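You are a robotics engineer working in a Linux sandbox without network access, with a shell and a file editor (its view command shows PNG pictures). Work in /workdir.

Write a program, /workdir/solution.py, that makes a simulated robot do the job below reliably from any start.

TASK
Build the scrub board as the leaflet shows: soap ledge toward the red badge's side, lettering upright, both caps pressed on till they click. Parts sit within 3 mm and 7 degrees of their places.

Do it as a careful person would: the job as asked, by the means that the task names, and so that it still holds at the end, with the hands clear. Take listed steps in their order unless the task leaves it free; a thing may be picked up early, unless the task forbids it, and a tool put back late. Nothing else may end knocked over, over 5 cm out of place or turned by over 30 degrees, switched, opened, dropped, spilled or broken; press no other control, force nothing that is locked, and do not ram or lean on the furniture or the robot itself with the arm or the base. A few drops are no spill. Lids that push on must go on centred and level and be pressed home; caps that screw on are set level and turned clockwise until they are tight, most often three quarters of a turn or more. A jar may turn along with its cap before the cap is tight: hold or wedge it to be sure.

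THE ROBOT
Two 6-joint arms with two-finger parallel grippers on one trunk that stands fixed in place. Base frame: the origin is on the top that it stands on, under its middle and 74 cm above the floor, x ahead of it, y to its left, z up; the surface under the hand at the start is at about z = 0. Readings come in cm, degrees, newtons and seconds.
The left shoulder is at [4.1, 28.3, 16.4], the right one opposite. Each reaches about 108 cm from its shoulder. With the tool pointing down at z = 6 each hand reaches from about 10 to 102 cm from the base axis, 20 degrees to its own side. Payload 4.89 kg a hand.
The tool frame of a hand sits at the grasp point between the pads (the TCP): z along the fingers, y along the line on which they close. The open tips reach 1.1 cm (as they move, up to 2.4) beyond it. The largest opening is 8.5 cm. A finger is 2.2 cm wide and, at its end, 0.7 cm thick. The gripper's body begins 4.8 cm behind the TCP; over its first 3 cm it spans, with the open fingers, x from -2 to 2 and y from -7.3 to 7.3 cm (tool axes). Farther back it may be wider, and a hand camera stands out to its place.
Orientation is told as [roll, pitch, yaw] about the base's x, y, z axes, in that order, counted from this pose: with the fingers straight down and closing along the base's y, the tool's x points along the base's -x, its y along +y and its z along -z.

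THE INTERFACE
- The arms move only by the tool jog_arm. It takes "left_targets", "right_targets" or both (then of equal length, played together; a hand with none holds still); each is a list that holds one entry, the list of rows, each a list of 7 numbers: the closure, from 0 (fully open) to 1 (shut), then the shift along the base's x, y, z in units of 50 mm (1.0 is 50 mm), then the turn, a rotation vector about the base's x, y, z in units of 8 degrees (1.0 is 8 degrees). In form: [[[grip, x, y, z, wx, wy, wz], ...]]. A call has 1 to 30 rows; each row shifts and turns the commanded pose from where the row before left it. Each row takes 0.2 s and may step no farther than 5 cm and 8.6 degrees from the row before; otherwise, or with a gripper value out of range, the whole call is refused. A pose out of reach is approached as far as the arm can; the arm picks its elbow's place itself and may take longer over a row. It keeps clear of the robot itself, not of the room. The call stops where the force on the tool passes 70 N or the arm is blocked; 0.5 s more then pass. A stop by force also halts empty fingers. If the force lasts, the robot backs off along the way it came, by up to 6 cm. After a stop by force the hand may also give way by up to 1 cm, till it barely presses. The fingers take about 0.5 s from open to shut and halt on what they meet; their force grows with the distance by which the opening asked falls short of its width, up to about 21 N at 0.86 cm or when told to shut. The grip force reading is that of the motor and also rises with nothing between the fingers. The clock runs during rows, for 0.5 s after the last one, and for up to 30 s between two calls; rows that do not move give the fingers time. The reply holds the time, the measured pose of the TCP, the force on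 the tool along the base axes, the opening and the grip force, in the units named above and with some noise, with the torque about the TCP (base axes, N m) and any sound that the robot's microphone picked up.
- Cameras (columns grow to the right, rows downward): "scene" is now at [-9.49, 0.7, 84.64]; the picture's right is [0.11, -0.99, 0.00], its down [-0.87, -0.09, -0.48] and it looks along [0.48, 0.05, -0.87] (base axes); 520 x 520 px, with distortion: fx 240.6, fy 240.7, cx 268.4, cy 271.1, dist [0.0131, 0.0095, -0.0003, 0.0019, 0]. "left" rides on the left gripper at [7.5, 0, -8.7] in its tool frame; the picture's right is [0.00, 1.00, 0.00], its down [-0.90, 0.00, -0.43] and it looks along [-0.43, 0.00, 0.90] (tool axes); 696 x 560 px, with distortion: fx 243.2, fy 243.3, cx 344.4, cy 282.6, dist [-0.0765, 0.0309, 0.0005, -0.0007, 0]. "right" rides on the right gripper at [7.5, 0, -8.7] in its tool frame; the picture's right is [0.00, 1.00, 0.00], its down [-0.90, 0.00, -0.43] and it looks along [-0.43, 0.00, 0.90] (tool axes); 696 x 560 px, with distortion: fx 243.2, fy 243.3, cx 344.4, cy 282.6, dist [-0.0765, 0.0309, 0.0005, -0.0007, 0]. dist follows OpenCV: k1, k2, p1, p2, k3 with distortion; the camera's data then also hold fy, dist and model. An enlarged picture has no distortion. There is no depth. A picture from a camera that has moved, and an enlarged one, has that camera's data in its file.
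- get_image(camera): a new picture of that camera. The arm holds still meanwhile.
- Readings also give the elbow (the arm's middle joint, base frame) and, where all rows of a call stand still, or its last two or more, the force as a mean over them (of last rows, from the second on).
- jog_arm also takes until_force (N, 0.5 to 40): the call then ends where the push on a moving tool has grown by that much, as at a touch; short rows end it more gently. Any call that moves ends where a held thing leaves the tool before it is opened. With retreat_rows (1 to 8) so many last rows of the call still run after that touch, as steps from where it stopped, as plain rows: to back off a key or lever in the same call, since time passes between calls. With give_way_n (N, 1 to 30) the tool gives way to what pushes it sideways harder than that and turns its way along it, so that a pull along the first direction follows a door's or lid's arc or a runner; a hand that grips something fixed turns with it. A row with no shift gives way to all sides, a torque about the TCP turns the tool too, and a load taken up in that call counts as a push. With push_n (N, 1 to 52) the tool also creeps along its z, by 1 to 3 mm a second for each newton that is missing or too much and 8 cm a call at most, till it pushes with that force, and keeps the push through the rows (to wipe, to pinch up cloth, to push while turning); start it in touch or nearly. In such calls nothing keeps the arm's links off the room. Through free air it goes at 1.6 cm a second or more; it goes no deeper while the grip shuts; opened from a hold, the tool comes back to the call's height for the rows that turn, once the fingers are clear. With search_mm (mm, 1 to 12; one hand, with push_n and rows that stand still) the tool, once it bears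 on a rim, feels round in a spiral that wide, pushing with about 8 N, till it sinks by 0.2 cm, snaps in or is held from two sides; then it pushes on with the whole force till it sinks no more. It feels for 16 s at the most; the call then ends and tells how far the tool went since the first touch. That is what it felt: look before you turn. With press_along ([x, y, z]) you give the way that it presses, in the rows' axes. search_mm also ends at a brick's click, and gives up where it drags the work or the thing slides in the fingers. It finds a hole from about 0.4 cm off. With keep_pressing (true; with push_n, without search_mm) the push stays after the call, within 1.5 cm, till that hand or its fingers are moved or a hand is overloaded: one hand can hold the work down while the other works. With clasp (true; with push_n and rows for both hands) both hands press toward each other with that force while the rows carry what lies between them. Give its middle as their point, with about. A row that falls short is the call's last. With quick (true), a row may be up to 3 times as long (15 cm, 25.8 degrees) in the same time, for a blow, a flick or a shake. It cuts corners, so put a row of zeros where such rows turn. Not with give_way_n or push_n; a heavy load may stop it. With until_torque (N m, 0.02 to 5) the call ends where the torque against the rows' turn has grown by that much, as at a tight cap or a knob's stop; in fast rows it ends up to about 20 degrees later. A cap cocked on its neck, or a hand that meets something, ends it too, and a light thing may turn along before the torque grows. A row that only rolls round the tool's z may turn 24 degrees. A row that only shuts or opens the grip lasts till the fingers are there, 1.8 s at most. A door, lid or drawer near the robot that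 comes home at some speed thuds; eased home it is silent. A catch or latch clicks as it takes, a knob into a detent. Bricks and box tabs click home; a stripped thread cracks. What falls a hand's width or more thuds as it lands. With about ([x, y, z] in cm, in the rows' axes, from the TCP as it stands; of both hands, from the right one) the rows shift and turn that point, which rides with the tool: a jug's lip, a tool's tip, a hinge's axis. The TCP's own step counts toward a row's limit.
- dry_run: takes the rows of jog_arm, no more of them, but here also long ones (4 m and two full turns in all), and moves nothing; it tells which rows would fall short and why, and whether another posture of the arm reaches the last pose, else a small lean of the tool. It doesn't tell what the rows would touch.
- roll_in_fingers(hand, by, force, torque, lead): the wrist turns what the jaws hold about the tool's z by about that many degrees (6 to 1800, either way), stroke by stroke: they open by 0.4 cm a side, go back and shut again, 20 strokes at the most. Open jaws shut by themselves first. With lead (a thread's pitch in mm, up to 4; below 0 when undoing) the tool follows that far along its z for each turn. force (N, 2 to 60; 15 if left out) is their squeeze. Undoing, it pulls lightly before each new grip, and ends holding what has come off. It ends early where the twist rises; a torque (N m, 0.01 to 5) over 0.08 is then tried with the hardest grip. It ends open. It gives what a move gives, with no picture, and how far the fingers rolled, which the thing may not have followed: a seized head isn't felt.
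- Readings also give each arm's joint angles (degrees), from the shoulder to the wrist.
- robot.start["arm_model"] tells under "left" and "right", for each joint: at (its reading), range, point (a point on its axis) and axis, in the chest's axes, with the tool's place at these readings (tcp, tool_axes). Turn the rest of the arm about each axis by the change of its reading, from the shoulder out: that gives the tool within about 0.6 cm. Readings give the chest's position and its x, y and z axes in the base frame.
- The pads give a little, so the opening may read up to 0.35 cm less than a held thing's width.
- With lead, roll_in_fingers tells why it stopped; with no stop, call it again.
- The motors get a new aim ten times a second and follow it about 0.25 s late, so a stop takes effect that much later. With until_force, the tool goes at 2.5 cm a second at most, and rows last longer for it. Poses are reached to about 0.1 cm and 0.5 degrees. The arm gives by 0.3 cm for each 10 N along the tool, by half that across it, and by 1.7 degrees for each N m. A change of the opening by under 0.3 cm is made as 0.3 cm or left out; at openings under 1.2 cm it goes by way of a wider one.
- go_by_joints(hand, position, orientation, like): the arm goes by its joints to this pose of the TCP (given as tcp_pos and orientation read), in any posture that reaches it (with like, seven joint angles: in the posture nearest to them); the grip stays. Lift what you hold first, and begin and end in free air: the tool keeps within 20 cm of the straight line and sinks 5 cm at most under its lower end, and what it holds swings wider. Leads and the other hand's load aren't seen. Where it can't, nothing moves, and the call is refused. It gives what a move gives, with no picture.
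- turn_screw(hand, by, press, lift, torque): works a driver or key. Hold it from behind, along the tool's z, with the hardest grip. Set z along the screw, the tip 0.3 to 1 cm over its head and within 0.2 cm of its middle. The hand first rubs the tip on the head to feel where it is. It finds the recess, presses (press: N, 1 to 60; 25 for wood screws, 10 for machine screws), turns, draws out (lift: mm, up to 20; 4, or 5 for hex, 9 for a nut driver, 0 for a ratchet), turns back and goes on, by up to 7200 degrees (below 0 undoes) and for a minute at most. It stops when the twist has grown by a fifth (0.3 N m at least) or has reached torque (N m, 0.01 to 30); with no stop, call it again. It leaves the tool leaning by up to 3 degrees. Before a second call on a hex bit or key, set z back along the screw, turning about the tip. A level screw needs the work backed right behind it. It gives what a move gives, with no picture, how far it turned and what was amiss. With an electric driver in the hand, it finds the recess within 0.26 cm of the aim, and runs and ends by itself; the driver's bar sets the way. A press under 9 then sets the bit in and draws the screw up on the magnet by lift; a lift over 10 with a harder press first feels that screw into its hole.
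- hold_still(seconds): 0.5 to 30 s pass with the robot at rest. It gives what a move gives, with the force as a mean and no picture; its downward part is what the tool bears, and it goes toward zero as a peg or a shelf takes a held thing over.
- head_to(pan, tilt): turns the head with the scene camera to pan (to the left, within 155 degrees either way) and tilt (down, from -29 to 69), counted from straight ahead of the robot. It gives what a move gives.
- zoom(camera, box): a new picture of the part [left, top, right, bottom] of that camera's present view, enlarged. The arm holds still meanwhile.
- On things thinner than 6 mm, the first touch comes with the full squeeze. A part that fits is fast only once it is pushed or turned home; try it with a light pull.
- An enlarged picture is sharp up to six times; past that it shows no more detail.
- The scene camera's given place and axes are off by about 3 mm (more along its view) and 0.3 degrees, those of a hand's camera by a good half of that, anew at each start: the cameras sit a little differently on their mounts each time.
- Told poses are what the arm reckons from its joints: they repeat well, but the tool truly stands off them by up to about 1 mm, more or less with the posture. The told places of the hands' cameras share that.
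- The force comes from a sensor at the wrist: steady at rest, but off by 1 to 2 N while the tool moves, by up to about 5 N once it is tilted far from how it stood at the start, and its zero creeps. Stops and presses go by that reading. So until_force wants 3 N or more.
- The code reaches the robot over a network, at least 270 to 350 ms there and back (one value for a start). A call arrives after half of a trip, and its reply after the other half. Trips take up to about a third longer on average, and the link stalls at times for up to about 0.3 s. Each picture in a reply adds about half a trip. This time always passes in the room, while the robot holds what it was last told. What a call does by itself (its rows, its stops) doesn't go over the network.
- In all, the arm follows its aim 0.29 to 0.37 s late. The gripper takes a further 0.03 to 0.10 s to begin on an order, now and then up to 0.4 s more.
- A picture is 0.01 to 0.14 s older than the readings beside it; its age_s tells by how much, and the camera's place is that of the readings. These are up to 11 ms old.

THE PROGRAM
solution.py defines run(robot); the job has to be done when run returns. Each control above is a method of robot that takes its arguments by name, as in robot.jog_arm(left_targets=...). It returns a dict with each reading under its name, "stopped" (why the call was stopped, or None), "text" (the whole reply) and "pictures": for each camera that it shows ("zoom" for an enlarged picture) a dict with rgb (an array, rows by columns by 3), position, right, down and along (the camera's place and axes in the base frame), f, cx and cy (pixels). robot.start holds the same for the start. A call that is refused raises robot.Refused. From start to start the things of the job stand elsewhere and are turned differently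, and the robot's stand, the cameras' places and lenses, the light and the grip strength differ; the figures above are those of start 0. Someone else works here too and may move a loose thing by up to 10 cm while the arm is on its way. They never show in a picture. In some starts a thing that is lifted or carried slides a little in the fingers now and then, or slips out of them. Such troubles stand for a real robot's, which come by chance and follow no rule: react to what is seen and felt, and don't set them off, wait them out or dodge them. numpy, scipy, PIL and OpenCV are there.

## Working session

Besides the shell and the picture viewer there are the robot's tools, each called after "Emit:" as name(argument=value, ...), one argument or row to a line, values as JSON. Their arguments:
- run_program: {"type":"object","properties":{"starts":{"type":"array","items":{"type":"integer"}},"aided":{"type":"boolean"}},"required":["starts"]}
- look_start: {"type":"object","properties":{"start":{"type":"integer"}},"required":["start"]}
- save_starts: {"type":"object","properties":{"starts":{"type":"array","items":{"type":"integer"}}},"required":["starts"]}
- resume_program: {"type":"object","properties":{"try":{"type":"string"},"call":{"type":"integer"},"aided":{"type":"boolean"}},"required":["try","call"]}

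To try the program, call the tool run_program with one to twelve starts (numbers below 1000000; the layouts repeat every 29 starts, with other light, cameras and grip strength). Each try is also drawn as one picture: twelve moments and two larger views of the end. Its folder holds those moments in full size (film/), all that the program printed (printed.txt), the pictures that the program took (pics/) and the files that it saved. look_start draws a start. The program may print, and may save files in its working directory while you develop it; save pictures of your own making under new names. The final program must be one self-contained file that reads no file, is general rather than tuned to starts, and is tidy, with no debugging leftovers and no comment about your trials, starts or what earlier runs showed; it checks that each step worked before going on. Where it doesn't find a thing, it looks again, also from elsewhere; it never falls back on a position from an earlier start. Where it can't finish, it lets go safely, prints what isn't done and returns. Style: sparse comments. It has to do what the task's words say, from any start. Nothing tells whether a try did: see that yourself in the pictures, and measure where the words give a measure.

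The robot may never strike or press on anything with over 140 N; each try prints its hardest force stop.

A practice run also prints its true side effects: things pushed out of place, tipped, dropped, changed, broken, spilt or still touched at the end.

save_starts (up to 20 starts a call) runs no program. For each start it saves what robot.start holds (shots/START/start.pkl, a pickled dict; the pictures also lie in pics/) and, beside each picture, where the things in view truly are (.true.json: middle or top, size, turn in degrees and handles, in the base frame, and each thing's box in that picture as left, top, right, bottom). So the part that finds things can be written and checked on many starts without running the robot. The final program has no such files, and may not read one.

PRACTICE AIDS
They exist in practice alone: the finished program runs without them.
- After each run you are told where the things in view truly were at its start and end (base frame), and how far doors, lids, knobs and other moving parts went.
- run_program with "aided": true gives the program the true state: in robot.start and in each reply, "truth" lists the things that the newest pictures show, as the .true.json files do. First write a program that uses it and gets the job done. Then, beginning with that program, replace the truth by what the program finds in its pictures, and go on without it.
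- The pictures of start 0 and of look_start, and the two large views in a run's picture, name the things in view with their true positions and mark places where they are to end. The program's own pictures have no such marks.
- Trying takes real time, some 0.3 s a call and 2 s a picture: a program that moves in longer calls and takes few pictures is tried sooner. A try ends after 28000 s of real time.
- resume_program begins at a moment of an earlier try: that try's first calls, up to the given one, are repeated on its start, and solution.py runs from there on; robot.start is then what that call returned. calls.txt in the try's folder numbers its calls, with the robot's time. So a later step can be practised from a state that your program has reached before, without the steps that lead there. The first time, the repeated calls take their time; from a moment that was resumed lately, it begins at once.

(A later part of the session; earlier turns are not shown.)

```bash
cd /workdir && sed -n 930,1330p solution.py
```

```text
# ---------------------------------------------------------------- planning

Grasp = collections.namedtuple('Grasp', 'T width cost skew firm', defaults=(0, True))
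Pick = collections.namedtuple('Pick', 'arm grasp opening cost drag', defaults=(None,))
BACK_OFF = shift(z=-6)
SKIM = shift(z=1.2)
PITCHES = (0, 10, -10, 20, -20, 30, -30, 42, -42)
CLEARANCES = ((0, 0.7, 2.0), (3, 0.25, 1.3), (8, 0.05, 0.9))  # cost, margin round the hand, play in the fingers
DRAGS = sorted(grid(range(-12, 13, 3), range(-12, 13, 3), (0, 25, -25, 50, -50)),
               key=lambda move: math.hypot(*move / (1, 1, 6)))[1:]  # x, y, yaw
ENTRY_GAP = 0.7
WAY_IN = ((-0.25, -ENTRY_GAP, 5), (-0.25, 0.7, 5), (0.08, 0.7, 5), (0.12, 0.9, 0), (0, 1.2, 0))  # out, depth, slant
LONGEST_SLIDE = 9.6
SELF_MARGIN = 4.3
TABLE = Thing('table', pose(), Shape(envelope=[box(-60, 140, -140, 140, -20, 0)]))
MAST = [box(-14, 8.2, -3, 3, 6.5, 12.5), box(-20, 3, -3, 3, 0, 25), box(-20, -1, -3, 3, 25, 70),
        *(box(-x, x, -y, y, 0, 10) for x, y in ((5.6, 3.2), (4.6, 4.6), (3.2, 5.6)))]
WALLS = [box(-0.2, 60, -99, 99, 0, 99), box(-130, 60, -140, -77, 0, 99), box(-130, 60, 80, 140, 0, 99)]
SHELF, LAUNDRY = box(-32.3, 60, -99, 99, 66.5, 99), box(-59, 60, 50, 99, 0, 16)


def fixtures(x, y):
    """What to keep off: the robot's mast, and the furniture, given the back wall's x and the parts board's y."""
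    return Thing('fixtures', pose(), Shape(envelope=[*MAST, *(b + (x, y, 0) for b in (*WALLS, SHELF, LAUNDRY))]))


def sphere_gap(a, b):
    return (np.linalg.norm(a[:, None, :3] - b[:, :3], axis=2) - a[:, None, 3] - b[:, 3]).min()


def lean(T):
    return angle(T[:3, 2], -Z)


def cap_grasps():
    """Grasps by the sides and by the ends. The skewed ones are for dragging a cap that lies against something."""
    skews = (0, 15, -15, 30, -30)
    for yaw, pitch in itertools.product(range(0, 360, 15), range(-180, 180, 15)):
        tilt = math.radians(min(abs(pitch), 180 - abs(pitch), 45))
        depth = min(0.55, (0.9 - 1.1 * math.sin(tilt)) / math.cos(tilt))
        for lift, aside, skew in itertools.product((0, 0.5) if depth > 0.2 else (0,), (0, 0.55, -0.55),
                                                   (0,) if yaw % 180 else skews):
            T = turn(Z, yaw) @ turn(Y, pitch) @ DOWN @ shift(aside, 0, depth - lift - tip_reach(2.2))
            yield Grasp(T, 2.2, abs(pitch) / 10 + 4 * lift + 6 * abs(aside) + abs(skew), skew, not skew)
    for yaw, flip, depth, skew in itertools.product(range(0, 360, 15), (90, -90), (0.5, 0.05), skews):
        T = turn(Z, yaw) @ turn(X, flip) @ shift(z=depth - tip_reach(2.1))
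        yield Grasp(T, 2.1, 14 - depth + abs(skew), skew, not skew)


def bar_grasps(kind):
    for roll, yaw in itertools.product((0, 90, 180, -90), (0, 180)):
        side = turn(X, roll) @ turn(Z, yaw)
        corners = apply(inv(side), Thing(kind, pose()).corners)
        (end, y0, z0), (_, y1, z1) = corners.min(0), corners.max(0)
        offsets = (2.3, 3, 1.6, 0, -2.3, -3, 4.5, -4.5) if roll % 180 == 0 else (-3, 3, -4.5, 4.5, 0)
        offsets += (end + 2, -end - 2, end + 1.1, -end - 1.1)
        lifts = (1.5, 2.6) if z1 - z0 > 3 else (0.45, 1.1, 1.47) if z1 - z0 > 1.95 else (0.32, 0.7, 0.85)
        for (rank, offset), (high, lift), pitch, skew in itertools.product(
                enumerate(offsets), enumerate(lifts), PITCHES, (0, 12, -12)):
            lift += np.sin(np.radians(np.abs([pitch, skew]))) @ (1.1, (y0 - y1) / 2)
            tips = shift(offset, (y0 + y1) / 2, z0 + lift)
            T = side @ tips @ turn(Y, pitch) @ DOWN @ shift(z=-tip_reach(y1 - y0))
            if high < 2 or abs(pitch) < 15:
                cost = rank / 2 + 2.5 * high + abs(pitch) / 7 + abs(skew) / 3
                yield Grasp(T, y1 - y0, cost, skew, abs(offset) < 4 and high < 2)


@functools.cache
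def grasps_of(kind):
    """The ways to hold a part, as tool poses in the part's frame, the handiest first.
    Only a firm grasp, near the middle, keeps the part from swinging down."""
    return sorted(cap_grasps() if kind == 'cap' else bar_grasps(kind), key=lambda g: g.cost)


def firm_grasps(part):
    return [g for g in grasps_of(part.kind) if g.firm]


def handy_grasps(part):
    """The best few of the firm grasps from above; a cap's lean toward its top."""
    reach = 49 if part.kind == 'cap' else 33
    grasps = [g for g in firm_grasps(part)
              if not g.skew and lean(part.T @ g.T) < reach and abs((part.T @ g.T)[2, 1]) < 0.3]
    return [g for g in grasps[:24] if part.kind != 'cap' or g.cost < grasps[0].cost + 1]


def rakes(part, bearing, depth):
    """The ways to set the shut fingertips this deep behind a part, or at 0 on its top, as grasps of no width."""
    outline, offsets = (part.shape.edges[:, :3], [0]) if part.kind == 'cap' else (part.shape.skin, (0, 3, -3, 6, -6))
    for offset, pitch, flip in itertools.product(offsets, PITCHES[1::2], (0, 180)):
        spot = flat(*part.place + offset * part.T[:3, 0], bearing)
        points = apply(inv(spot) @ part.T, outline)
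        ahead, _, heights = points[abs(points[:, 1]) < 1.3].T
        top = ahead[heights > heights.max() - 0.15]
        behind = ahead.min() - 0.25 - depth * math.tan(math.radians(pitch))
        for x in [behind] if depth else (top.min() + 0.2, top.max() - 0.2):
            tips = spot @ shift(x, 0, heights.max() - depth) @ turn(Y, pitch) @ shift(-1.1) @ turn(Z, flip)
            T = inv(part.T) @ tips @ DOWN @ shift(z=-tip_reach(0))
            yield Grasp(T, 0, abs(offset) + pitch / 10 + 5 * (x > top.mean()))


def grasp_pose(part, grasp):
    """Where the tool closes. With a skew, the pads roll the part into line."""
    return part.T @ turn(X, grasp.skew) @ grasp.T


def same_looks(kind):
    """The turns that leave a part as it was."""
    if kind == 'cap':
        return [turn(Z, a) for a in range(0, 360, 30)]
    return [pose(), turn(Z, 180), turn(X, 180), turn(Y, 180)][:{'ledge': 1, 'panel': 2}.get(kind, 4)]


def entry_height(kind, seat):
    """How far above its seat a part is just clear of the frame."""
    top = DOWEL_TOP if kind in ('rail', 'cap') else POST_TOP
    return top + ENTRY_GAP - seat[2] - SHAPES[kind].bounds[0, 2]


class Room:
    """What is known of the things on the table, and the free ways between them."""

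    def __init__(self, start):
        self.arms = [Arm(name, start) for name in ('left', 'right')]
        self.fixtures = fixtures(69, 3)
        self.board = self.frame = self.leaflet = self.bare = None
        self.loose = []

    def other(self, arm):
        return self.arms[arm is self.arms[0]]

    def things(self, but=None):
        return [t for t in (self.frame, self.leaflet, *self.loose) if t and t is not but]

    def hand(self, T, opening):
        return Thing('hand', T, hand_shape(round(opening, 1)))

    def view(self, arm, T, picture=None, rival=None):
        other, links = self.other(arm), arm.links(T)
        blockers = [Thing('hand', T, Shape(envelope=hand_boxes(arm.opening)[:-1])),
                    self.hand(*(rival or (other.tool, other.opening))), self.fixtures]
        spheres = np.vstack([(arm.spheres if links is None else links)[:WRIST.start],
                             other.links(rival[0]) if rival else other.spheres])
        told = T @ arm.mount if picture is None else camera_pose(picture)
        return View(picture or arm.picture, told, arm, T, blockers, spheres)

    def is_free(self, arm, T, opening, margin=0.8, but=None, load=None, rival=None, load_margin=-0.2):
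        """Whether the arm fits at this pose. The other arm is at the rival's pose and opening, or where it is now."""
        other, links = self.other(arm), arm.links(T)
        rival_links = other.spheres if rival is None else other.links(rival[0])
        if links is None or rival_links is None:
            return False
        if min(sphere_gap(links[WRIST], links[UPPER_ARM]), sphere_gap(links[MOVING], rival_links)) < SELF_MARGIN:
            return False
        hand, spheres = self.hand(T, opening), np.vstack([rival_links, links[UPPER_ARM]])
        if not hand.is_clear_of(spheres[:, :3], spheres[:, 3] + SELF_MARGIN - 0.4):
            return False
        points, centres, radii = apply(T, hand.shape.skin), links[MOVING, :3], links[MOVING, 3]
        if not all(t.is_clear_of(points, 0.08) and t.is_clear_of(centres, radii + 1) for t in (TABLE, self.board) if t):
            return False
        things = [*self.things(but), self.fixtures, self.hand(*(rival or (other.tool, other.opening)))]
        if not all(t.is_clear_of(points, margin) and t.is_clear_of(centres, radii + margin + 0.5) for t in things):
            return False
        load = load and load.at(T @ load.T)
        return not load or (load.is_clear_of(spheres[:, :3], spheres[:, 3] - 1.5)
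                            and all(t.is_clear_of(apply(load.T, load.shape.skin), load_margin) for t in things))

    def climb(self, arm, T, opening, **checks):
        """A free straight way from this pose to the height of travel."""
        for direction in (Z, -T[:3, 2], *(Z + 0.4 * d for d in (X, Y, -Y, -X)), Z + 0.7 * X):
            top = shift(*direction * (TRAVEL_Z - T[2, 3]) / max(direction[2], 0.3)) @ T
            path = straight(T, top, 2.5)
            if all(self.is_free(arm, P, opening, **checks) for P in path):
                return path
        return None

    def way(self, arm, goal, opening, but=None):
        """A free way for the arm and its load to the goal: straight if it is near, else over the things."""
        start, checks = arm.aim, dict(margin=0.25, but=but, load=arm.held)
        path = straight(start, goal, 2.5)
        if len(path) < 7 and all(self.is_free(arm, P, opening, **checks) for P in path):
            return path
        top = at_height(start, max(start[2, 3], TRAVEL_Z) if arm.held else TRAVEL_Z)
        up = self.climb(arm, start, opening, **checks) or straight(start, top, 2.5)
        down = self.climb(arm, goal, opening, **checks)
        if down is None:
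            return None
        levels = [upright_tool(*T[:3, 3], heading(T @ DOWN)) for T in (up[-1], down[-1])]
        wide = [shift(y=12 * arm.side) @ T for T in (up[-1], down[-1])]
        detours = [[], levels, [arm.home], [upright_tool(45, 15 * arm.side, TRAVEL_Z)], wide[:1], wide[1:], wide]
        for room, stops in itertools.product((1.8, -0.2) if arm.held else (0,), detours):
            stops = [up[-1], *stops, down[-1]]
            legs = [arm.route(A, B) for A, B in zip(stops, stops[1:])]
            if None not in legs and all(self.is_free(arm, P, opening, load_margin=room, **checks)
                                        for leg in legs for P in leg):
                return (up if distance(start, up[-1]) > 0.3 else []) + sum(legs, []) + down[-2::-1] + [goal]
        return None

    def parked(self, arm):
        return self.other(arm).home, FULL_OPENING

    def viewpoint(self, arms, points, eye, reach, but=None, yaw=None, rivals=None):
        """The arm and tool pose with the best sight of the points from within reach of this eye.
        The other arm is parked, or else moves between the rivals' poses."""
        options, steps = [], range(-reach, reach + 1, 6)
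        for arm, a, step in itertools.product(arms, range(0, 360, 45), grid(steps, steps, [0])):
            T = upright_tool(0, 0, TRAVEL_Z, a + (yaw or 0))
            T[:2, 3] += (eye + step - (T @ arm.mount)[:3, 3])[:2]
            if arm.links(T) is not None:
                turning = abs(arm.twist(T) - (arm.twist(arm.aim) or 0)) if yaw is None else 8 * min(a, 360 - a)
                options.append((0.012 * np.linalg.norm(step) + turning / 1200 + 0.15 * (arm is not arms[0]), arm, T))
        best = (-9, None, None)
        for cost, arm, T in sorted(options, key=lambda o: o[0]):
            others = rivals or [self.parked(arm)]
            if 1 - cost > best[0] and all(self.is_free(arm, T, FULL_OPENING, rival=rival) for rival in others):
                sight = self.view(arm, T, rival=others[0]).sees(points, self.things(but)).mean()
                if sight - cost > best[0] and (not rivals or self.way(arm, T, arm.opening)):
                    best = sight - cost, arm, T
        return best[1:]

    def lookout(self, holder, T, seat):
        """Where the other hand sees a part that the holder has over its seat, and stays out of the holder's way."""
        arm, load = self.other(holder), holder.held.at(T @ holder.held.T)
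        points = np.vstack([load.corners, apply(self.frame.T, grid([-9, 9], [-1.3, 1.3], [21, 24]))])
        eye = load.place + 28 * unit((arm.base - load.place) * (1, 1, 0))
        depth = min(entry_height(load.kind, seat), 12)
        rivals = [(shift(*step) @ T, holder.opening) for step in (0 * Z, -depth * Z, 2 * unit(eye - load.place))]
        rivals = [r for r in rivals if holder.links(r[0]) is not None]
        return self.viewpoint([arm], points, eye, 12, self.frame, rivals=rivals)[1]

    def seating(self, arm, kind, grip, width, seat, margin=0.15):
        """The part's pose in the frame when seated with this grip, and how far above it the hand has to let go."""
        def is_free(T, height):
            P = shift(*self.frame.T[:3, 2] * height) @ T
            return self.is_free(arm, P, width + 1.6, margin, rival=self.parked(arm))

        options, top = [], entry_height(kind, seat) + 1
        slide = min(LONGEST_SLIDE, top - 3.5) if kind in ('zinc', 'wood') else 0
        for look in same_looks(kind):
            T = self.frame.T @ shift(*seat) @ look @ grip
            if lean(T) < 44 and arm.links(T) is not None:
                options.append((abs(arm.twist(T)), shift(*seat) @ look, T))
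        for _, seated, T in sorted(options, key=lambda o: o[0]):
            if all(is_free(T, height) for height in np.arange(slide, top + 1, 1.0)):
                return seated, min(itertools.takewhile(lambda h: is_free(T, h), np.linspace(slide, 0, 33)))
        return None

    def way_in(self, arm, seated):
        """Dips one end of a slanted part in its groove, shifts it home and levels it, so that the other end fits."""
        flush = shift(z=entry_height(arm.held.kind, seated[:3, 3]) - ENTRY_GAP) @ seated @ inv(arm.held.T)
        for end in np.array([-1, 1]) * (1 if flush[0, 3] > 0 else -1):
            corner = shift(8 * end, 0, POST_TOP)
            stops = [self.frame.T @ shift(out * end, 0, -depth) @ corner @ turn(Y, slant * end) @ inv(corner) @ flush
                     for out, depth, slant in WAY_IN]
            if all(self.is_free(arm, T, arm.opening, 0.1) for T in stops):
                break
        return stops

    def reaches(self, arm, part, grasp, opening, margin):
        T, checks = grasp_pose(part, grasp), dict(margin=margin, but=part, rival=self.parked(arm))
        return (all(self.is_free(arm, P, opening, **checks) for P in (T, *straight(T, T @ BACK_OFF, 2)))
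                and self.climb(arm, T @ BACK_OFF, opening, **checks) is not None)

    def lifts(self, pick, part):
        return self.climb(pick.arm, grasp_pose(part, pick.grasp), pick.grasp.width, margin=0.05, but=part,
                          load=part.at(inv(pick.grasp.T)), rival=self.parked(pick.arm)) is not None

    def picks(self, part, grasps, clearances=CLEARANCES, wanted=lambda grasp: True):
        """Those of the grasps that an arm can reach: the roomy ones first, then the tight ones."""
        options = []
        for arm, grasp in itertools.product(self.arms, grasps):
            T = grasp_pose(part, grasp)
            level = 0.15 if part.kind == 'cap' else abs((part.T @ grasp.T)[2, 1]) if grasp.skew else 0.6
            if lean(T) < 49 and abs(T[2, 1]) < level and arm.wrist(T[:3, 3], T[:3, 2]):
                cost = grasp.cost + abs(arm.twist(T)) / 200 + 0.6 * (arm.side * part.place[1] < 0)
                options.append((cost, arm, grasp))
        options.sort(key=lambda o: o[0])
        for (extra, margin, play), (cost, arm, grasp) in itertools.product(clearances, options):
            if wanted(grasp) and self.reaches(arm, part, grasp, grasp.width + play, margin):
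                yield Pick(arm, grasp, grasp.width + play, cost + extra)

    def is_handy(self, part, grasps):
        return any(self.lifts(pick, part) for pick in self.picks(part, grasps, CLEARANCES[:1]))

    def plan_pick(self, part, seat=None):
        """How to pick a part up: if there is one, with a grasp by which it can go straight to its seat."""
        def suits(grasp):
            return seat and min(lean(look @ grasp.T) for look in same_looks(part.kind)[:4]) < 36

        detour = None
        for pick in self.picks(part, firm_grasps(part), wanted=lambda g: not detour or suits(g)):
            if self.lifts(pick, part):
                grasp = pick.grasp
                if not seat or suits(grasp) and self.seating(pick.arm, part.kind, grasp.T, grasp.width, seat, 0.35):
                    return pick
                detour = detour or pick._replace(cost=pick.cost + 30)
        return detour

    def plan_drag(self, part, grasps, moves=DRAGS, next_grasps=handy_grasps):
        """How to drag a part, with one of the grasps and by one of the moves, to a place where it can be picked up."""
        picks = list(itertools.islice(self.picks(part, grasps), 12))
        roll = max((0, 90, 180, -90), key=lambda roll: (part.T @ turn(X, -roll))[2, 2])
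        rest = copy.copy(self)
        rest.loose = [t for t in self.loose if t is not part]
        for x, y, yaw in moves if picks else ():
            drag = shift(x, y) @ shift(*part.place) @ turn(Z, yaw) @ shift(*-part.place)
            moved = part.at(drag @ part.T)
            if not all(t.is_clear_of(apply(moved.T, part.shape.skin), 2.5) for t in (*rest.things(), self.fixtures)):
                continue
            pick = next((p for p in picks if self.drags(p, part, drag)), None)
            if part.kind != 'cap':
                moved.T = flat(*moved.T[:3, 3], heading(moved.T)) @ turn(X, roll)
            moved.T = shift(z=BOARD_TOP + 0.1 - moved.corners[:, 2].min()) @ moved.T
            if pick and rest.is_handy(moved, next_grasps(moved)):
                return pick._replace(drag=drag)
        return None

    def plan_rake(self, part):
        """How to draw out a part that can't be gripped, and how deep the fingertips get behind it."""
        yaws = range(0, 360, 30) if part.kind == 'cap' else (90, 270)
        for depth, yaw in itertools.product((1.6, 0.9, 0.5, 0), yaws):
            bearing = heading(part.T) + yaw
            moves = apply(turn(Z, bearing), grid((6, 9, 3, 12), [0], [0]))
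            pick = self.plan_drag(part, list(rakes(part, bearing, depth)), moves, firm_grasps)
            if pick:
                return pick, depth
        return None, 0

    def drags(self, pick, part, drag):
        T = (SKIM if pick.grasp.width else pose()) @ grasp_pose(part, pick.grasp)
        overlap = min(t.gap(apply(part.T, part.shape.skin)).min() for t in (*self.things(part), self.fixtures))
        checks = dict(margin=0.05, but=part, rival=self.parked(pick.arm), load=part.at(inv(T) @ shift(z=0.2) @ part.T),
                      load_margin=min(overlap, 0) - 0.2)
        return (self.is_free(pick.arm, drag @ T, pick.grasp.width + 1.6, **checks)
                and all(self.is_free(pick.arm, P, pick.grasp.width, **checks) for P in straight(T, drag @ T, 1.0, 5.0)))

    def plan_handover(self, giver, seat):
        """Where the giver holds out its part, and the grasp with which the other hand takes it at right angles."""
        taker, held = self.other(giver), giver.held
        grip = inv(held.T)
        grasps = [g for g in grasps_of(held.kind) if not g.skew and abs(g.T[0, 2]) < 0.01
                  and abs(angle(g.T[:3, 2], grip[:3, 2]) - 90) < 25 and 5 < abs(g.T[0, 3] - grip[0, 3]) < 8]
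        direct = [g for g in grasps if self.seating(taker, held.kind, g.T, g.width, seat, 0.35)]
        places = sorted(grid(range(22, 50, 5), range(-24, 25, 6), (14, 22, 30, 36)), key=lambda p: p[2] + abs(p[1]) / 4)
        for grasp, place, yaw in itertools.product((direct or grasps)[:4], places, (0, 25, -25)):
            both = pose(axes=axes_from(grip[:3, 2] + grasp.T[:3, 2], grip[:3, 2] - grasp.T[:3, 2]))
            P = flat(*place, yaw - 90 * giver.side) @ turn(X, 180) @ inv(both)
            given, taken, opening = P @ grip, P @ grasp.T, grasp.width + 2
            if (all(self.is_free(giver, T, giver.opening + 1.6, 0.5, rival=(taken, grasp.width))
                    for T in (given, given @ BACK_OFF))
                    and all(self.is_free(taker, T, opening, 0.5, rival=(given, giver.opening))
                            for T in (taken, taken @ BACK_OFF))
                    and self.is_free(giver, given, giver.opening, 2, load=held, rival=self.parked(giver))
                    and self.climb(giver, given @ BACK_OFF, giver.opening + 1.6, rival=(taken, grasp.width), margin=0.3)
                    and self.climb(taker, taken @ BACK_OFF, opening, rival=(given, giver.opening), margin=0.3)
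                    and self.way(giver, given, giver.opening)):
                return given, grasp
        return None

    def plan_set_down(self, arm):
        """The tool pose that sets the held part on a free spot from which it can be picked up well.
        A cap is set down more upright than it was."""
        held, grip = arm.held, inv(arm.held.T)
        if held.kind == 'cap':
            pitch = angle(grip[:3, 2], -Z)
            tilt = max(pitch - 45, 0) if pitch < 68 else max(pitch - 45, 90) if pitch < 155 else 180
            rest = turn(grip[:3, 1] * np.sign(np.cross(grip[:3, 2], -Z) @ grip[:3, 1] + 1e-9), tilt)
        else:
            rest = min((turn(X, roll) for roll in (0, 90, 180, -90)), key=lambda R: lean(R @ grip))
        low = min(apply(rest, held.shape.edges[:, :3])[:, 2].min(),
                  apply(rest @ grip, self.hand(grip, arm.opening).shape.skin)[:, 2].min() + 0.1)
        things, handy = [*self.things(), self.fixtures], handy_grasps(held.at(rest))
        spots = grid(np.arange(14, 62, 3), np.arange(-38, 46, 3), [0])
        spots[:, 2] = floor_height(self.board, spots) - low
        remote = np.linalg.norm(spots - (36, 24 * arm.side, 0), axis=1) + 12 * (floor_height(self.board, spots) == 0)
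        gaps = np.min([t.gap(spots) for t in things], 0)
        for room, k, yaw in itertools.product((9, 5, 2.5), np.argsort(remote), (0, 90, 180, 270, 45, 135, 225, 315)):
            if gaps[k] > room:
                part = held.at(flat(*spots[k], heading(self.board.T) + yaw) @ rest)
                T, skin = part.T @ grip, apply(part.T, held.shape.skin)
                if (self.is_bare(part) and all(t.is_clear_of(skin, room) for t in things)
                        and self.is_free(arm, shift(z=0.3) @ T, arm.opening + 1.6)
                        and self.is_handy(part, handy) and self.way(arm, shift(z=2) @ T, arm.opening)):
                    return T
        return None

    def is_bare(self, part):
        """Whether the part would stand wholly on the flat of the board, or wholly on table seen to be empty."""
        ground = apply(part.T, part.shape.skin) * (1, 1, 0)
        ground = np.vstack([ground + step for step in grid([-1, 1], [-1, 1], [0])])
        heights = floor_height(self.board, ground)
        if heights.any():
            return heights.all() and self.board.is_clear_of(ground + 1.5 * Z, 0.3)
        cells = np.rint((ground - MAP[0, 0])[:, :2] / CELL).astype(int)
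        return self.bare[tuple(np.clip(cells, 0, np.array(self.bare.shape) - 1).T)].all()


# ---------------------------------------------------------------- the robot
```

```bash
cd /workdir && sed -n 1330,1640p solution.py
```

```text
class Setback(Exception):
    """Something went other than planned; a new look round may put it right."""


TROUBLES = Setback, ArithmeticError, LookupError, ValueError


class Worker(Room):
    """Moves the arms and takes the pictures."""

    def __init__(self, robot):
        super().__init__(robot.start)
        self.robot, self.stopped, self.heard = robot, None, ''

    def call(self, control, **arguments):
        try:
            reply = getattr(self.robot, control)(**arguments)
        except self.robot.Refused as refusal:
            for arm in self.arms:
                arm.aim = arm.tool
            raise Setback(f'the robot refused: {refusal}') from refusal
        for arm in self.arms:
            if arm.name + '_tcp_pos' in reply:
                arm.read(reply)
        self.stopped, self.heard = reply['stopped'], self.heard + str(reply.get('heard', ''))
        for arm in self.arms:
            if arm.held and arm.opening < arm.width - 0.6:
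                kind, arm.held, arm.aim = arm.held.kind, None, arm.tool
                raise Setback(f'the {kind} slipped out')
        return reply

    def follow(self, arm, path, **options):
        """Tells whether the hand got to the end of the path."""
        for first in range(0, len(path), 30):
            rows = []
            for T in path[first:first + 30]:
                rows.append([float(v) for v in (arm.closure, *(T - arm.aim)[:3, 3] / 5, *rotvec(arm.aim, T) / 8)])
                arm.aim = T
            self.call('jog_arm', **{arm.name + '_targets': [rows]}, **options)
            if self.stopped or distance(arm.tool, arm.aim) > 1.5 or 'push_n' in options:
                arm.aim = arm.tool
                return False
        return True

    def move(self, arm, *stops, step=2.0, **options):
        legs = [straight(A, B, step, min(8.0, 8 * step)) for A, B in zip((arm.aim, *stops), stops)]
        return self.follow(arm, sum(legs, []), **options)

    def set_opening(self, arm, opening):
        arm.closure = float(np.clip(1 - opening / FULL_OPENING, 0, 1))
        self.follow(arm, [arm.aim] * 3)

    def go(self, arm, goal, opening=None, but=None):
        """Moves by a free way, with the other arm out of it. An empty hand takes the opening at the top."""
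        path = self.way(arm, goal, max(opening or 0, arm.opening), but)
        if path is None and opening is not None and opening < arm.opening - 0.3:
            self.set_opening(arm, opening)
            path = self.way(arm, goal, opening, but)
        if path is None:
            raise Setback(f'no free way for the {arm.name} arm')
        if opening is not None:
            arm.closure = 1 - opening / FULL_OPENING
        if not self.follow(arm, path):
            raise Setback(f'the {arm.name} arm was stopped: {self.stopped}')
        arm.aim = between(arm.aim, arm.tool, 0.5)

    def rise(self, arm, but=None):
        if arm.aim[2, 3] < TRAVEL_Z - 1:
            path = self.climb(arm, arm.aim, arm.opening, margin=0.0, but=but, load=arm.held)
            self.follow(arm, path or straight(arm.aim, at_height(arm.aim, TRAVEL_Z), 2.5))

    def park(self, arm, alone=False):
        """Takes the arm home; the other one first if that is in its way."""
        if distance(arm.aim, arm.home) > 2:
            if not alone and not self.way(arm, arm.home, arm.opening):
                self.park(self.other(arm), True)
            self.go(arm, arm.home)

    def look(self, arm, points=None):
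        """A new view of the hand's camera, enlarged round the points if there are any."""
        if points is not None:
            wide = self.view(arm, arm.tool)
            size, pixels = np.array(wide.rgb.shape[1::-1]), wide.project(points)
            pixels = np.clip(pixels, 0, size)
            half = size * np.clip((np.ptp(pixels, axis=0) / size).max() * 0.55 + 0.02, 1 / 12, 0.5)
            middle = np.clip((pixels.min(0) + pixels.max(0)) / 2, half, size - half)
            if half[0] < 0.4 * size[0]:
                reply = self.call('zoom', camera=arm.name, box=[int(v) for v in (*middle - half, *middle + half)])
                return self.view(arm, arm.tool, reply['pictures']['zoom'])
        picture = self.call('get_image', camera=arm.name)['pictures'][arm.name]
        return self.view(arm, arm.tool, picture)

    def look_from(self, eye, thing, points, arms=None, yaw=None):
        arms = arms or sorted(self.arms, key=lambda arm: -arm.side * thing.place[1])
        arm, T = self.viewpoint(arms, points, eye, 6, thing, yaw)
        if arm is None:
            arm, T = self.viewpoint(arms, points, eye, 24, thing, yaw)
        if arm:
            self.park(self.other(arm))
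        if arm and not self.way(arm, T, arm.opening):
            arm, T = self.viewpoint([arm], points, eye, 24, thing, yaw, [self.parked(arm)])
        if arm is None:
            raise Setback(f'no place from which to see the {thing.kind}')
        self.go(arm, T)
        return self.look(arm, np.vstack([points + step for step in grid([-1, 1], [-1, 1], [0])]))


# ---------------------------------------------------------------- the job

# Where the hands look round from: x, y toward the arm's own side, yaw.
SURVEYS = [[(47, 30, 0), (47, 8, 0), (24, 8, 0), (28, 26, 0)],
           [(30, 34, 70), (52, 22, -90), (38, 0, 90), (20, 14, -60)],
           [(56, 14, 0), (36, 16, 45), (18, 18, 0), (36, 40, -45)]]
MOST_SETBACKS = 20


class Builder(Worker):
    def __init__(self, robot):
        super().__init__(robot)
        self.done = self.surveys = 0
        self.blanks, self.offered = [], False

    def survey(self):
        """Looks round with both hands, each time from other places, and finds all that is not yet built in."""
        views = []
        for arm in self.arms:
            self.park(self.other(arm))
            for x, y, yaw in SURVEYS[0] + (SURVEYS[1 + self.surveys % 2] if self.surveys else []):
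                T = upright_tool(x, y * arm.side, TRAVEL_Z, yaw * arm.side)
                if self.way(arm, T, FULL_OPENING):
                    self.go(arm, T, FULL_OPENING)
                    views.append(self.look(arm))
            if arm.grey is None:
                arm.grey = table_colour([v for v in views if v.arm is arm])
        self.surveys += 1
        self.locate_fixed_things(views)
        self.locate_parts(views)
        while self.offered and self.done < len(STEPS) and self.lacks(STEPS[self.done][0]):
            if not self.confirm_step(self.arms):
                break

    def lacks(self, kind):
        """Whether fewer loose parts of this kind are known than are still needed."""
        return sum(t.kind == kind for t in self.loose) < sum(k == kind for k, _ in STEPS[self.done:])

    def locate_fixed_things(self, views):
        known = self.board and fit(self.board, (0.3, 0.3, 0.01, 0.01, 0.01, 0.5), views)
        board = known if known and known.score > SURE else best_of(filter(None, (known, find_board(views))))
        if board is None or board.score < 0.3:
            raise Setback('the parts board is not in sight')
        self.board, self.fixtures = board, fixtures(find_wall(views, board), board.place[1])
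        frame = self.frame and fit(self.frame, (0.3, 0.3, 0.05, 0.3, 0.3, 1.5), views)
        if frame and frame.score > SURE:
            self.frame = frame
        else:
            self.frame = None
            self.study_frame(find_frame(frame_shape(self.done), views, board), views)
        leaflet = find_leaflet(views, board)
        if leaflet and leaflet.score > 0.5:
            self.leaflet = leaflet

    def study_frame(self, frame, views):
        """Looks at the frame from both sides, which tells the badge's side and trues up the cameras."""
        if frame is None or frame.score < 0.4:
            raise Setback('the frame is not in sight')
        close = [self.look_from(frame.place + 8 * side * frame.T[:3, 1], frame, frame.corners, [arm],
                                heading(frame.T) + yaw)
                 for arm in self.arms[::-1] for side, yaw in ((1, 0), (-1, 180))]
        adjust([frame, self.board], [(0.2, 0.2, 0.1, 0.5, 0.5, 0.5), (0.2, 0.2, 0.01, 0.01, 0.01, 0.5)],
               views + close, arms=self.arms, shares=(1.5, 1.5, 1, 1, 0.7, 0.5, 0.35, 0.2, 0.1, 0.05, 0))
        for T in sorted((frame.T, frame.T @ turn(Z, 180)), key=lambda T: -T[0, 1]) if frame.score > 0.5 else ():
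            badge = apply(T, grid(np.linspace(-2.7, 2.7, 19), [-1.26], [2.1, 2.4, 2.7]))
            view = self.look_from(frame.place - 19 * T[:3, 1], frame, badge)
            if colour_share('cap', badge, [view], [frame]) > 0.3:
                self.frame = frame.at(T)
                return
        raise Setback('the badge is not in sight')

    def locate_parts(self, views):
        """Finds the loose parts. The doubtful ones get a closer look where too few of a kind are sure,
        and so does the panel while a zinc slat could pass for it."""
        def candidates(kind):
            if kind == 'cap':
                return find_caps(views, fixed, charts) + caps_on(self.frame, views)
            return find_bars(kind, wanted[kind], views, self.board, self.things(), charts, self.blanks)

        self.loose, doubtful = [], []
        fixed, wanted = self.things(), collections.Counter(kind for kind, _ in STEPS[self.done:])
        charts = functools.cache(lambda height: Chart(views, floor_height(self.board, MAP) + height, fixed))
        self.bare = cv2.erode(cv2.blur(charts(1.1).evidence('table'), (3, 3)), np.ones((9, 9))) > 0.6
        for kind in filter(wanted.get, ('cap', 'ledge', 'wood', 'rail', 'panel', 'zinc')):
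            found = candidates(kind)
            while kind == 'panel' and wanted['zinc'] and found and found[0].score > SURE and self.rules_out(found[0]):
                found = candidates(kind)
            self.loose += [t for t in found[:wanted[kind]] if t.score > SURE and self.lacks(kind)]
            doubtful += found
        looks = collections.Counter()
        for part in sorted(doubtful, key=lambda t: -t.score):
            if self.lacks(part.kind) and looks[part.kind] < wanted[part.kind] + 2 and self.has_room_for(part):
                looks[part.kind] += 1
                self.rules_out(part)

    def rules_out(self, part):
        """Whether a close look shows that the part is not there. One that is there gets noted."""
        with contextlib.suppress(Setback):
            return self.inspect(part)[0] is None
        return False

    def has_room_for(self, part, apart=0.5):
        """Whether such a part could lie there: out of the fixed things, and not in another part's place."""
        points = body_points(part)
        return (all(t.gap(points).mean() > apart for t in self.loose)
                and all(t.gap(points).min() > least for t, least in ((self.fixtures, -1.5), (self.leaflet, 0.1)) if t)
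                and all(np.linalg.norm((points - arm.base)[:, :2], axis=1).min() > 7 for arm in self.arms))

    def inspect(self, part):
        """Looks closely at a part from several sides. Gives its new fit, or None if it is not there, and the views."""
        bearings = (0, 120, 240) if part.kind == 'cap' else (90, 270)
        others, swing = self.things(part), heading(part.T) + (0, 0, 30, -30)[self.surveys % 4]
        views = [self.look_from(part.place + apply(turn(Z, swing + a), 13 * X), part, part.corners) for a in bearings]
        if part.kind == 'cap':
            seen = fit_cap(part.place, views, self.board, others)
        else:
            rolls = [roll for *_, some in LIES[part.kind] for roll in some]
            seen = fit_bar(part.kind, *part.place[:2], heading(part.T), rolls, views, self.board, others, True)
        self.loose = [t for t in self.loose if t is not part]
        up = lettering_up(seen, views, others) if part.kind == 'panel' else 1
        if seen.score < (0.35 if part.kind == 'cap' else 0.47) or abs(up) < 0.1 or not self.has_room_for(seen, 0.0):
            self.blanks.append(part)
            return None, views
        seen.T = seen.T if up > 0 else seen.T @ turn(Y, 180)
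        self.loose.append(seen)
        return seen, views

    def take(self, arm, part, grasp, opening, views=()):
        """Closes the hand on a part, after a last look from close by."""
        self.go(arm, grasp_pose(part, grasp) @ BACK_OFF, opening, part)
        view, others = self.look(arm), self.things(part)
        if fit(part, (0.2, 0.2, 0.2, 2, 2, 2), [view], others).score < 0.42:
            raise Setback(f'the {part.kind} is no longer where it was')
        goal = grasp_pose(fit(part, (0.15, 0.15, 0.1, 2, 1, 1), [*views, view], others), grasp)
        self.move(arm, goal @ shift(z=-3.5), step=1.0)
        if not self.move(arm, goal, step=0.4, until_force=5):
            self.follow(arm, [arm.aim @ shift(z=-0.25)])
        if distance(arm.tool, goal) < 0.7:
            self.set_opening(arm, 0)
        if distance(arm.tool, goal) > 0.7 or not -0.5 < arm.opening - grasp.width < 0.3:
            self.set_opening(arm, opening)
            self.move(arm, arm.aim @ BACK_OFF, step=1.5)
            raise Setback(f'the grip on the {part.kind} failed')
        arm.held, arm.width = part.at(inv(grasp.T)), grasp.width
        self.loose = [t for t in self.loose if t is not part]

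    def check_hold(self, arm, views):
        """Measures how the part sits in the hand."""
        measure, least = (fit_held_cap, 0.46) if arm.held.kind == 'cap' else (fit_held_bar, 0.4)
        seen = measure(arm.load(), arm.tool, views, self.things())
        if seen.score < least:
            raise Setback(f'the {seen.kind} is not seen well in the hand')
        arm.held = seen.at(inv(arm.tool) @ seen.T)

    def release(self, arm):
        self.set_opening(arm, arm.width + 1.6)
        part, arm.held, arm.source = arm.load(), None, None
        return part

    def set_down(self, arm):
        self.park(self.other(arm))
        goal = self.plan_set_down(arm)
        goal = arm.source if goal is None else goal
        if goal is None:
            raise Setback(f'no free spot for the {arm.held.kind}')
        self.go(arm, shift(z=2) @ goal)
        return self.lay_down(arm, goal[2, 3] - 0.1)

    def lay_down(self, arm, lowest):
        self.move(arm, at_height(arm.aim, lowest), step=0.25, until_force=3)
        part = self.release(arm)
        self.loose.append(part)
        self.move(arm, arm.aim @ shift(z=-4), step=1.0)
        self.rise(arm, part)
        return part

    def hand_over(self, giver, seat):
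        taker = self.other(giver)
        self.park(taker)
        plan = self.plan_handover(giver, seat)
        if plan is None:
            return None
        self.go(giver, plan[0])
        view = self.look(giver)
        self.check_hold(giver, [view])
        self.take(taker, giver.load(), plan[1], plan[1].width + 2, [view])
        self.release(giver)
        self.move(giver, giver.aim @ BACK_OFF, step=1.0)
        self.park(giver)
        return taker

    def pick(self, part, seat=None):
        """Picks the part up, if need be after dragging it out. Gives the arm that holds it, or None."""
        for _ in range(3):
            seen, views = self.inspect(part)
            if seen is None:
                raise Setback(f'the {part.kind} is not where it was')
            plan = self.plan_pick(seen, seat) or self.plan_drag(seen, grasps_of(seen.kind))
            if plan is None:
                break
            arm = plan.arm
            self.park(self.other(arm))
            self.take(arm, seen, plan.grasp, plan.opening, views)
```

```bash
cd /workdir && sed -n 1640,1902p solution.py
```

```text
            self.take(arm, seen, plan.grasp, plan.opening, views)
            arm.source = arm.aim
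            if plan.drag is None:
                self.rise(arm)
                self.check_hold(arm, [self.look(arm)])
                return arm
            self.move(arm, SKIM @ arm.source, step=0.4)
            self.move(arm, SKIM @ plan.drag @ arm.source, step=0.5, until_force=8)
            part = self.lay_down(arm, arm.source[2, 3] - BOARD_TOP)
        return None

    def rake_out(self, part):
        """Draws a part into the open with the shut fingertips, set behind it or else pressed on it."""
        plan, depth = self.plan_rake(part)
        if plan is None:
            return
        arm, T = plan.arm, grasp_pose(part, plan.grasp)
        self.park(self.other(arm))
        self.go(arm, T @ BACK_OFF, 0, part)
        self.set_opening(arm, 0)
        self.move(arm, T @ shift(z=-1 - depth), step=1)
        self.move(arm, T @ shift(z=0 if depth else 0.6), step=0.2, until_force=3)
        if depth:
            self.move(arm, plan.drag @ arm.aim, step=0.5, until_force=7)
        else:
            path = [arm.aim] * 8 + straight(arm.aim, plan.drag @ arm.aim, 0.55)
            self.follow(arm, path, push_n=5, press_along=[0, 0, -1])
        self.move(arm, arm.aim @ shift(z=-4), step=1)
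        raise Setback(f'the {part.kind} had to be raked out')

    def put_aside(self, part):
        arm = self.pick(part)
        return arm and self.set_down(arm)

    def fetch(self, kind, seat):
        """Picks up the handiest part of this kind; parts that lie in its way are put aside."""
        for _ in range(4):
            parts = [t for t in self.loose if t.kind == kind]
            if len(parts) > 1 and kind != 'cap':
                parts.sort(key=lambda t: getattr(self.plan_pick(t, seat), 'cost', 99) - 5 * t.score)
            arm = next(filter(None, (self.pick(t, seat) for t in parts)), None)
            if arm or not parts:
                return arm
            parts = [t for t in self.loose if t.kind == kind]
            if not self.clear_around(parts, 0, 7):
                for part in parts:
                    self.rake_out(part)
                if not self.clear_around(parts, 7, 14):
                    break
        return None

    def clear_around(self, parts, near, far):
        """Puts one part of another kind aside that lies so far from these. Tells whether there was one."""
        gaps = {t: max(min(p.gap(apply(t.T, t.shape.skin)).min() for p in parts), 0)
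                for t in self.loose if t.kind != parts[0].kind}
        return any(self.put_aside(t) for t in sorted(gaps, key=gaps.get) if near <= gaps[t] < far)

    def regrip(self, arm, seat):
        kind, grip = arm.held.kind, inv(arm.held.T)
        on_its_side = kind != 'cap' and all(lean(look @ grip) > 50 for look in same_looks(kind))
        return on_its_side and self.hand_over(arm, seat) or self.pick(self.set_down(arm), seat)

    def side_views(self, holder):
        """What the other hand sees of the frame's top, shifted so that the frame lies where the holder sees it."""
        view = self.look(self.other(holder), apply(self.frame.T, grid([-11, 11], [-2, 2], [17, 29])))
        seen = fit(self.frame, (0.15, 0.15, 0.1, 0.1, 0.1, 0.2), [view], [holder.load()])
        view.told = self.frame.T @ inv(seen.T) @ view.told
        view.correct()
        return [view] if seen.score > 0.4 else []

    def track_frame(self, arm, view, first=None):
        """Measures the frame in this view, and in the first one too; since then it must not have moved."""
        doubt = np.array([0.25, 0.25, 0.04, 0.3, 0.1, 1.0])
        near, far = (fit(self.frame, doubt * share, [view], [arm.load()]) for share in (0.3, 1))
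        frame = far if far.score > near.score + 0.04 else near
        if frame.score < 0.45 or first and np.abs(frame.corners - self.frame.corners).max() > 0.35:
            raise Setback('the frame is no longer where it was')
        view.blockers.append(arm.load())
        self.frame = fit(frame, doubt / 2, [first, view] if first else [view])
        view.blockers.pop()

    def over_seat(self, arm, seated, height, aside=0.0):
        return self.frame.T @ shift(0, aside, height) @ seated @ inv(arm.held.T)

    def plan_seating(self, arm, seat):
        return self.seating(arm, arm.held.kind, inv(arm.held.T), arm.width, seat)

    def hover(self, arm, seat, entry):
        """Holds the part level beside the frame's top and measures both. Gives the view."""
        view = None
        for _ in range(3):
            plan, before = self.plan_seating(arm, seat), arm.held
            if plan is None:
                break
            beside = self.over_seat(arm, plan[0], entry, math.copysign(5, (inv(self.frame.T) @ arm.aim)[1, 3]))
            self.go(arm, at_height(beside, max(TRAVEL_Z, beside[2, 3])))
            view = self.look(arm)
            self.track_frame(arm, view)
            self.check_hold(arm, [view])
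            view.blockers.append(arm.load())
            if np.linalg.norm(rotvec(before.T, arm.held.T)) < 6:
                break
        return view

    def insert(self, arm, seat):
        """Lines the held part up with the frame, lowers it as far as the hand can go, and lets it go.
        Tells whether that worked."""
        entry, up = entry_height(arm.held.kind, seat), self.frame.T[:3, 2]
        for _ in range(3):
            self.park(self.other(arm))
            first = self.hover(arm, seat, entry)
            plan = self.plan_seating(arm, seat)
            if plan is None:
                break
            self.offered = True
            self.go(arm, self.over_seat(arm, plan[0], entry + 0.3))
            post = self.lookout(arm, arm.aim, seat)
            if post is not None:
                self.go(self.other(arm), post)
            view = self.look(arm)
            self.track_frame(arm, view, first)
            self.check_hold(arm, [view, *self.side_views(arm)])
            plan = self.plan_seating(arm, seat)
            if plan is None:
                break
            top = self.over_seat(arm, plan[0], entry + 1.5)
            if self.lower(arm, *plan, entry):
                self.release(arm)
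            self.move(arm, shift(*up * ((top - arm.aim)[:3, 3] @ up)) @ arm.aim)
            if arm.held is None:
                return True
        return False

    def lower(self, arm, seated, lowest, entry):
        """Tells whether the part went in. It is checked once its ends should be in the frame."""
        def plumb(*heights):
            return [self.over_seat(arm, seated, height) for height in heights]

        def descend(*stops, step=0.25, force=4):
            self.move(arm, *stops, step=step, until_force=force)
            return (inv(self.frame.T @ shift(*seated[:3, 3])) @ arm.load().T)[2, 3]

        inside, kind = entry - ENTRY_GAP - 1.2, arm.held.kind
        if kind == 'cap':
            return descend(*plumb(entry, 0), step=0.2) < entry - ENTRY_GAP - 0.25
        stops = plumb(entry, inside) if kind == 'rail' else self.way_in(arm, seated)
        if descend(*stops, force=5 if kind == 'rail' else 9) > inside + 0.3:
            return False
        self.check_hold(arm, [self.look(arm), *self.side_views(arm)])
        if np.abs(apply(inv(self.frame.T), arm.load().corners)[:, 2].reshape(2, 4).min(1)
                  - (seated[2, 3] + inside + SHAPES[kind].bounds[0, 2])).max() > 0.7:
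            return False
        goal = self.over_seat(arm, seated, lowest or -0.1)
        return any(descend(goal, step=0.5, force=force) < lowest + 0.4 for force in (4, 7))

    def press_cap(self, seat, arms):
        """Presses the cap with the shut fingertips; tells whether it clicked."""
        above = self.frame.T @ shift(*seat) @ shift(z=1.05 + tip_reach(0) + 1.5)
        options = [(arm, above @ turn(Z, yaw) @ DOWN) for arm in arms for yaw in range(0, 360, 30)]
        options = [(arm, T) for arm, T in options if self.is_free(arm, T, 0, rival=self.parked(arm))]
        if not options:
            return False
        efforts = [distance(arm.aim, T) + abs(arm.twist(T) - arm.twist(arm.aim)) / 30 for arm, T in options]
        arm, T = options[np.argmin(efforts)]
        self.park(self.other(arm))
        self.go(arm, T @ shift(z=-2), 0)
        self.set_opening(arm, 0)
        self.move(arm, T, step=1)
        self.move(arm, T @ shift(z=1.8), step=0.2, until_force=4)
        for force in (16, 26, 36):
            if not self.clicked():
                self.follow(arm, [arm.aim] * 8, push_n=force)
        self.move(arm, arm.aim @ shift(z=-4), step=1)
        return self.clicked()

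    def clicked(self):
        return 'snap' in self.heard or 'click' in self.heard

    def is_seated(self, arms):
        """Looks from the side, and in doubt from the other side too, whether the part of this step is in its seat."""
        kind, seat = STEPS[self.done]
        part = Thing(kind, self.frame.T @ shift(*seat))
        points = np.vstack([part.corners, apply(part.T, 3 * np.vstack([np.eye(3), -np.eye(3)]))])
        near = -1 if kind == 'ledge' else np.sign(-self.frame.T[0, 1])
        for side in (near, -near):
            view = self.look_from(part.place + 14 * side * self.frame.T[:3, 1], self.frame, points, arms)
            filled = Thing('frame', self.frame.T, frame_shape(self.done + 1))
            frame = fit(filled, (0.08, 0.1, 0.05, 0.2, 0.1, 0.4), [view])
            if shows_seated(view, self.frame if kind == 'cap' else self.frame.at(frame.T), kind, seat):
                return True
        return False

    def clear_the_way(self):
        """Moves aside those parts that the frame would shut in after the next step."""
        now, later = self.frame, Thing('frame', self.frame.T, frame_shape(self.done + 1))
        for part in [t for t in self.loose if now.gap(t.corners).min() < 8]:
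            self.frame = later
            blocked = self.plan_pick(part) is None
            self.frame = now
            if blocked and self.plan_pick(part):
                self.put_aside(part)

    def do_step(self):
        kind, seat = STEPS[self.done]
        self.clear_the_way()
        arm, self.heard = self.fetch(kind, seat), ''
        for tries in range(7):
            if arm is None or tries == 6:
                raise Setback(f'the {kind} does not go in' if arm else f'no {kind} can be picked up')
            if self.insert(arm, seat):
                break
            arm = self.regrip(arm, seat)
        if not self.confirm_step([arm]):
            raise Setback(f'the {kind} is not in its seat')
        self.offered = False

    def confirm_step(self, arms):
        """Goes on to the next step if the part of this one is in its seat. A cap is pressed home first."""
        kind, seat = STEPS[self.done]
        if not self.is_seated(arms):
            return False
        if kind == 'cap' and not (self.clicked() or self.press_cap(seat, arms)):
            raise Setback('the cap did not click')
        self.done, self.heard = self.done + 1, ''
        self.frame = Thing('frame', self.frame.T, frame_shape(self.done))
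        return True

    def let_go(self):
        for arm in self.arms:
            self.rise(arm)
        for arm in self.arms:
            if arm.held:
                self.set_down(arm)

    def build(self):
        setbacks, lost = 0, True
        while self.done < len(STEPS) and setbacks < MOST_SETBACKS:
            try:
                if lost:
                    self.let_go()
                    self.survey()
                    lost = False
                else:
                    self.do_step()
            except TROUBLES as setback:
                print(f'Step {self.done + 1}: {setback}.')
                setbacks, lost = setbacks + 1, True

    def finish(self):
        self.let_go()
        for arm in self.arms:
            self.park(arm)


def run(robot):
    builder = Builder(robot)
    builder.build()
    try:
        builder.finish()
    except TROUBLES as setback:
        print(f'At the end: {setback}.')
    missing = [kind for kind, _ in STEPS[builder.done:]]
    print('Not done: ' + ', '.join(missing) if missing else 'The scrub board is built.')
```

```bash
cd /workdir && cp solution.py tmp/final_2.py && cat dev/faces.py && python3 dev/faces.py 029
```

```text
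# the built board's face, rectified from a try's late pictures
exec(open('/workdir/dev/v.py').read())
ims=[]
for d in sorted(sum((glob.glob('/workdir/runs/'+a+'_start*') for a in sys.argv[1:]),[])):
    s=int(d.split('start')[-1]); F=true_room(s).frame.T
    files=sorted(glob.glob(d+'/pics/*.png'),key=lambda f:int(os.path.basename(f).split('_')[0]))[-34:]
    best=[]
    for f in files:
        j=json.load(open(f[:-4]+'.json')); C=camera_pose(j); eye=apply(inv(F),C[:3,3]); side=np.sign(eye[1])
        G=grid(np.linspace(-11.5,11.5,400)*-side,[0.6*side],np.linspace(28,14,243)); p=apply(inv(C)@F,G)
        uv=p[:,:2]/np.maximum(p[:,2:],0.1); k=j.get('dist',[0]*5); r=np.minimum((uv**2).sum(1),3.5)[:,None]
        px=uv*(1+r*(k[0]+r*k[1]))*j['f']+(j['cx'],j['cy'])
        im=cv2.remap(cv2.imread(f),px.reshape(400,243,2).transpose(1,0,2).astype('f'),None,cv2.INTER_LINEAR)
        face=im[100:142,100:300].astype(float); ray=eye-(0,0,21)
        best.append((((face.mean(2)>60).mean())**6*abs(ray[1])**4/np.linalg.norm(ray)**5*j['f']**0.3,im))
    im=max(best,key=lambda b:b[0])[1].copy(); cv2.putText(im,str(s),(5,20),0,0.7,(0,255,255),2); ims.append(im)
while len(ims)%4: ims.append(ims[0]*0)
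cv2.imwrite('/workdir/tmp/a.png',np.vstack([np.hstack(ims[i:i+4]) for i in range(0,len(ims),4)]))
```

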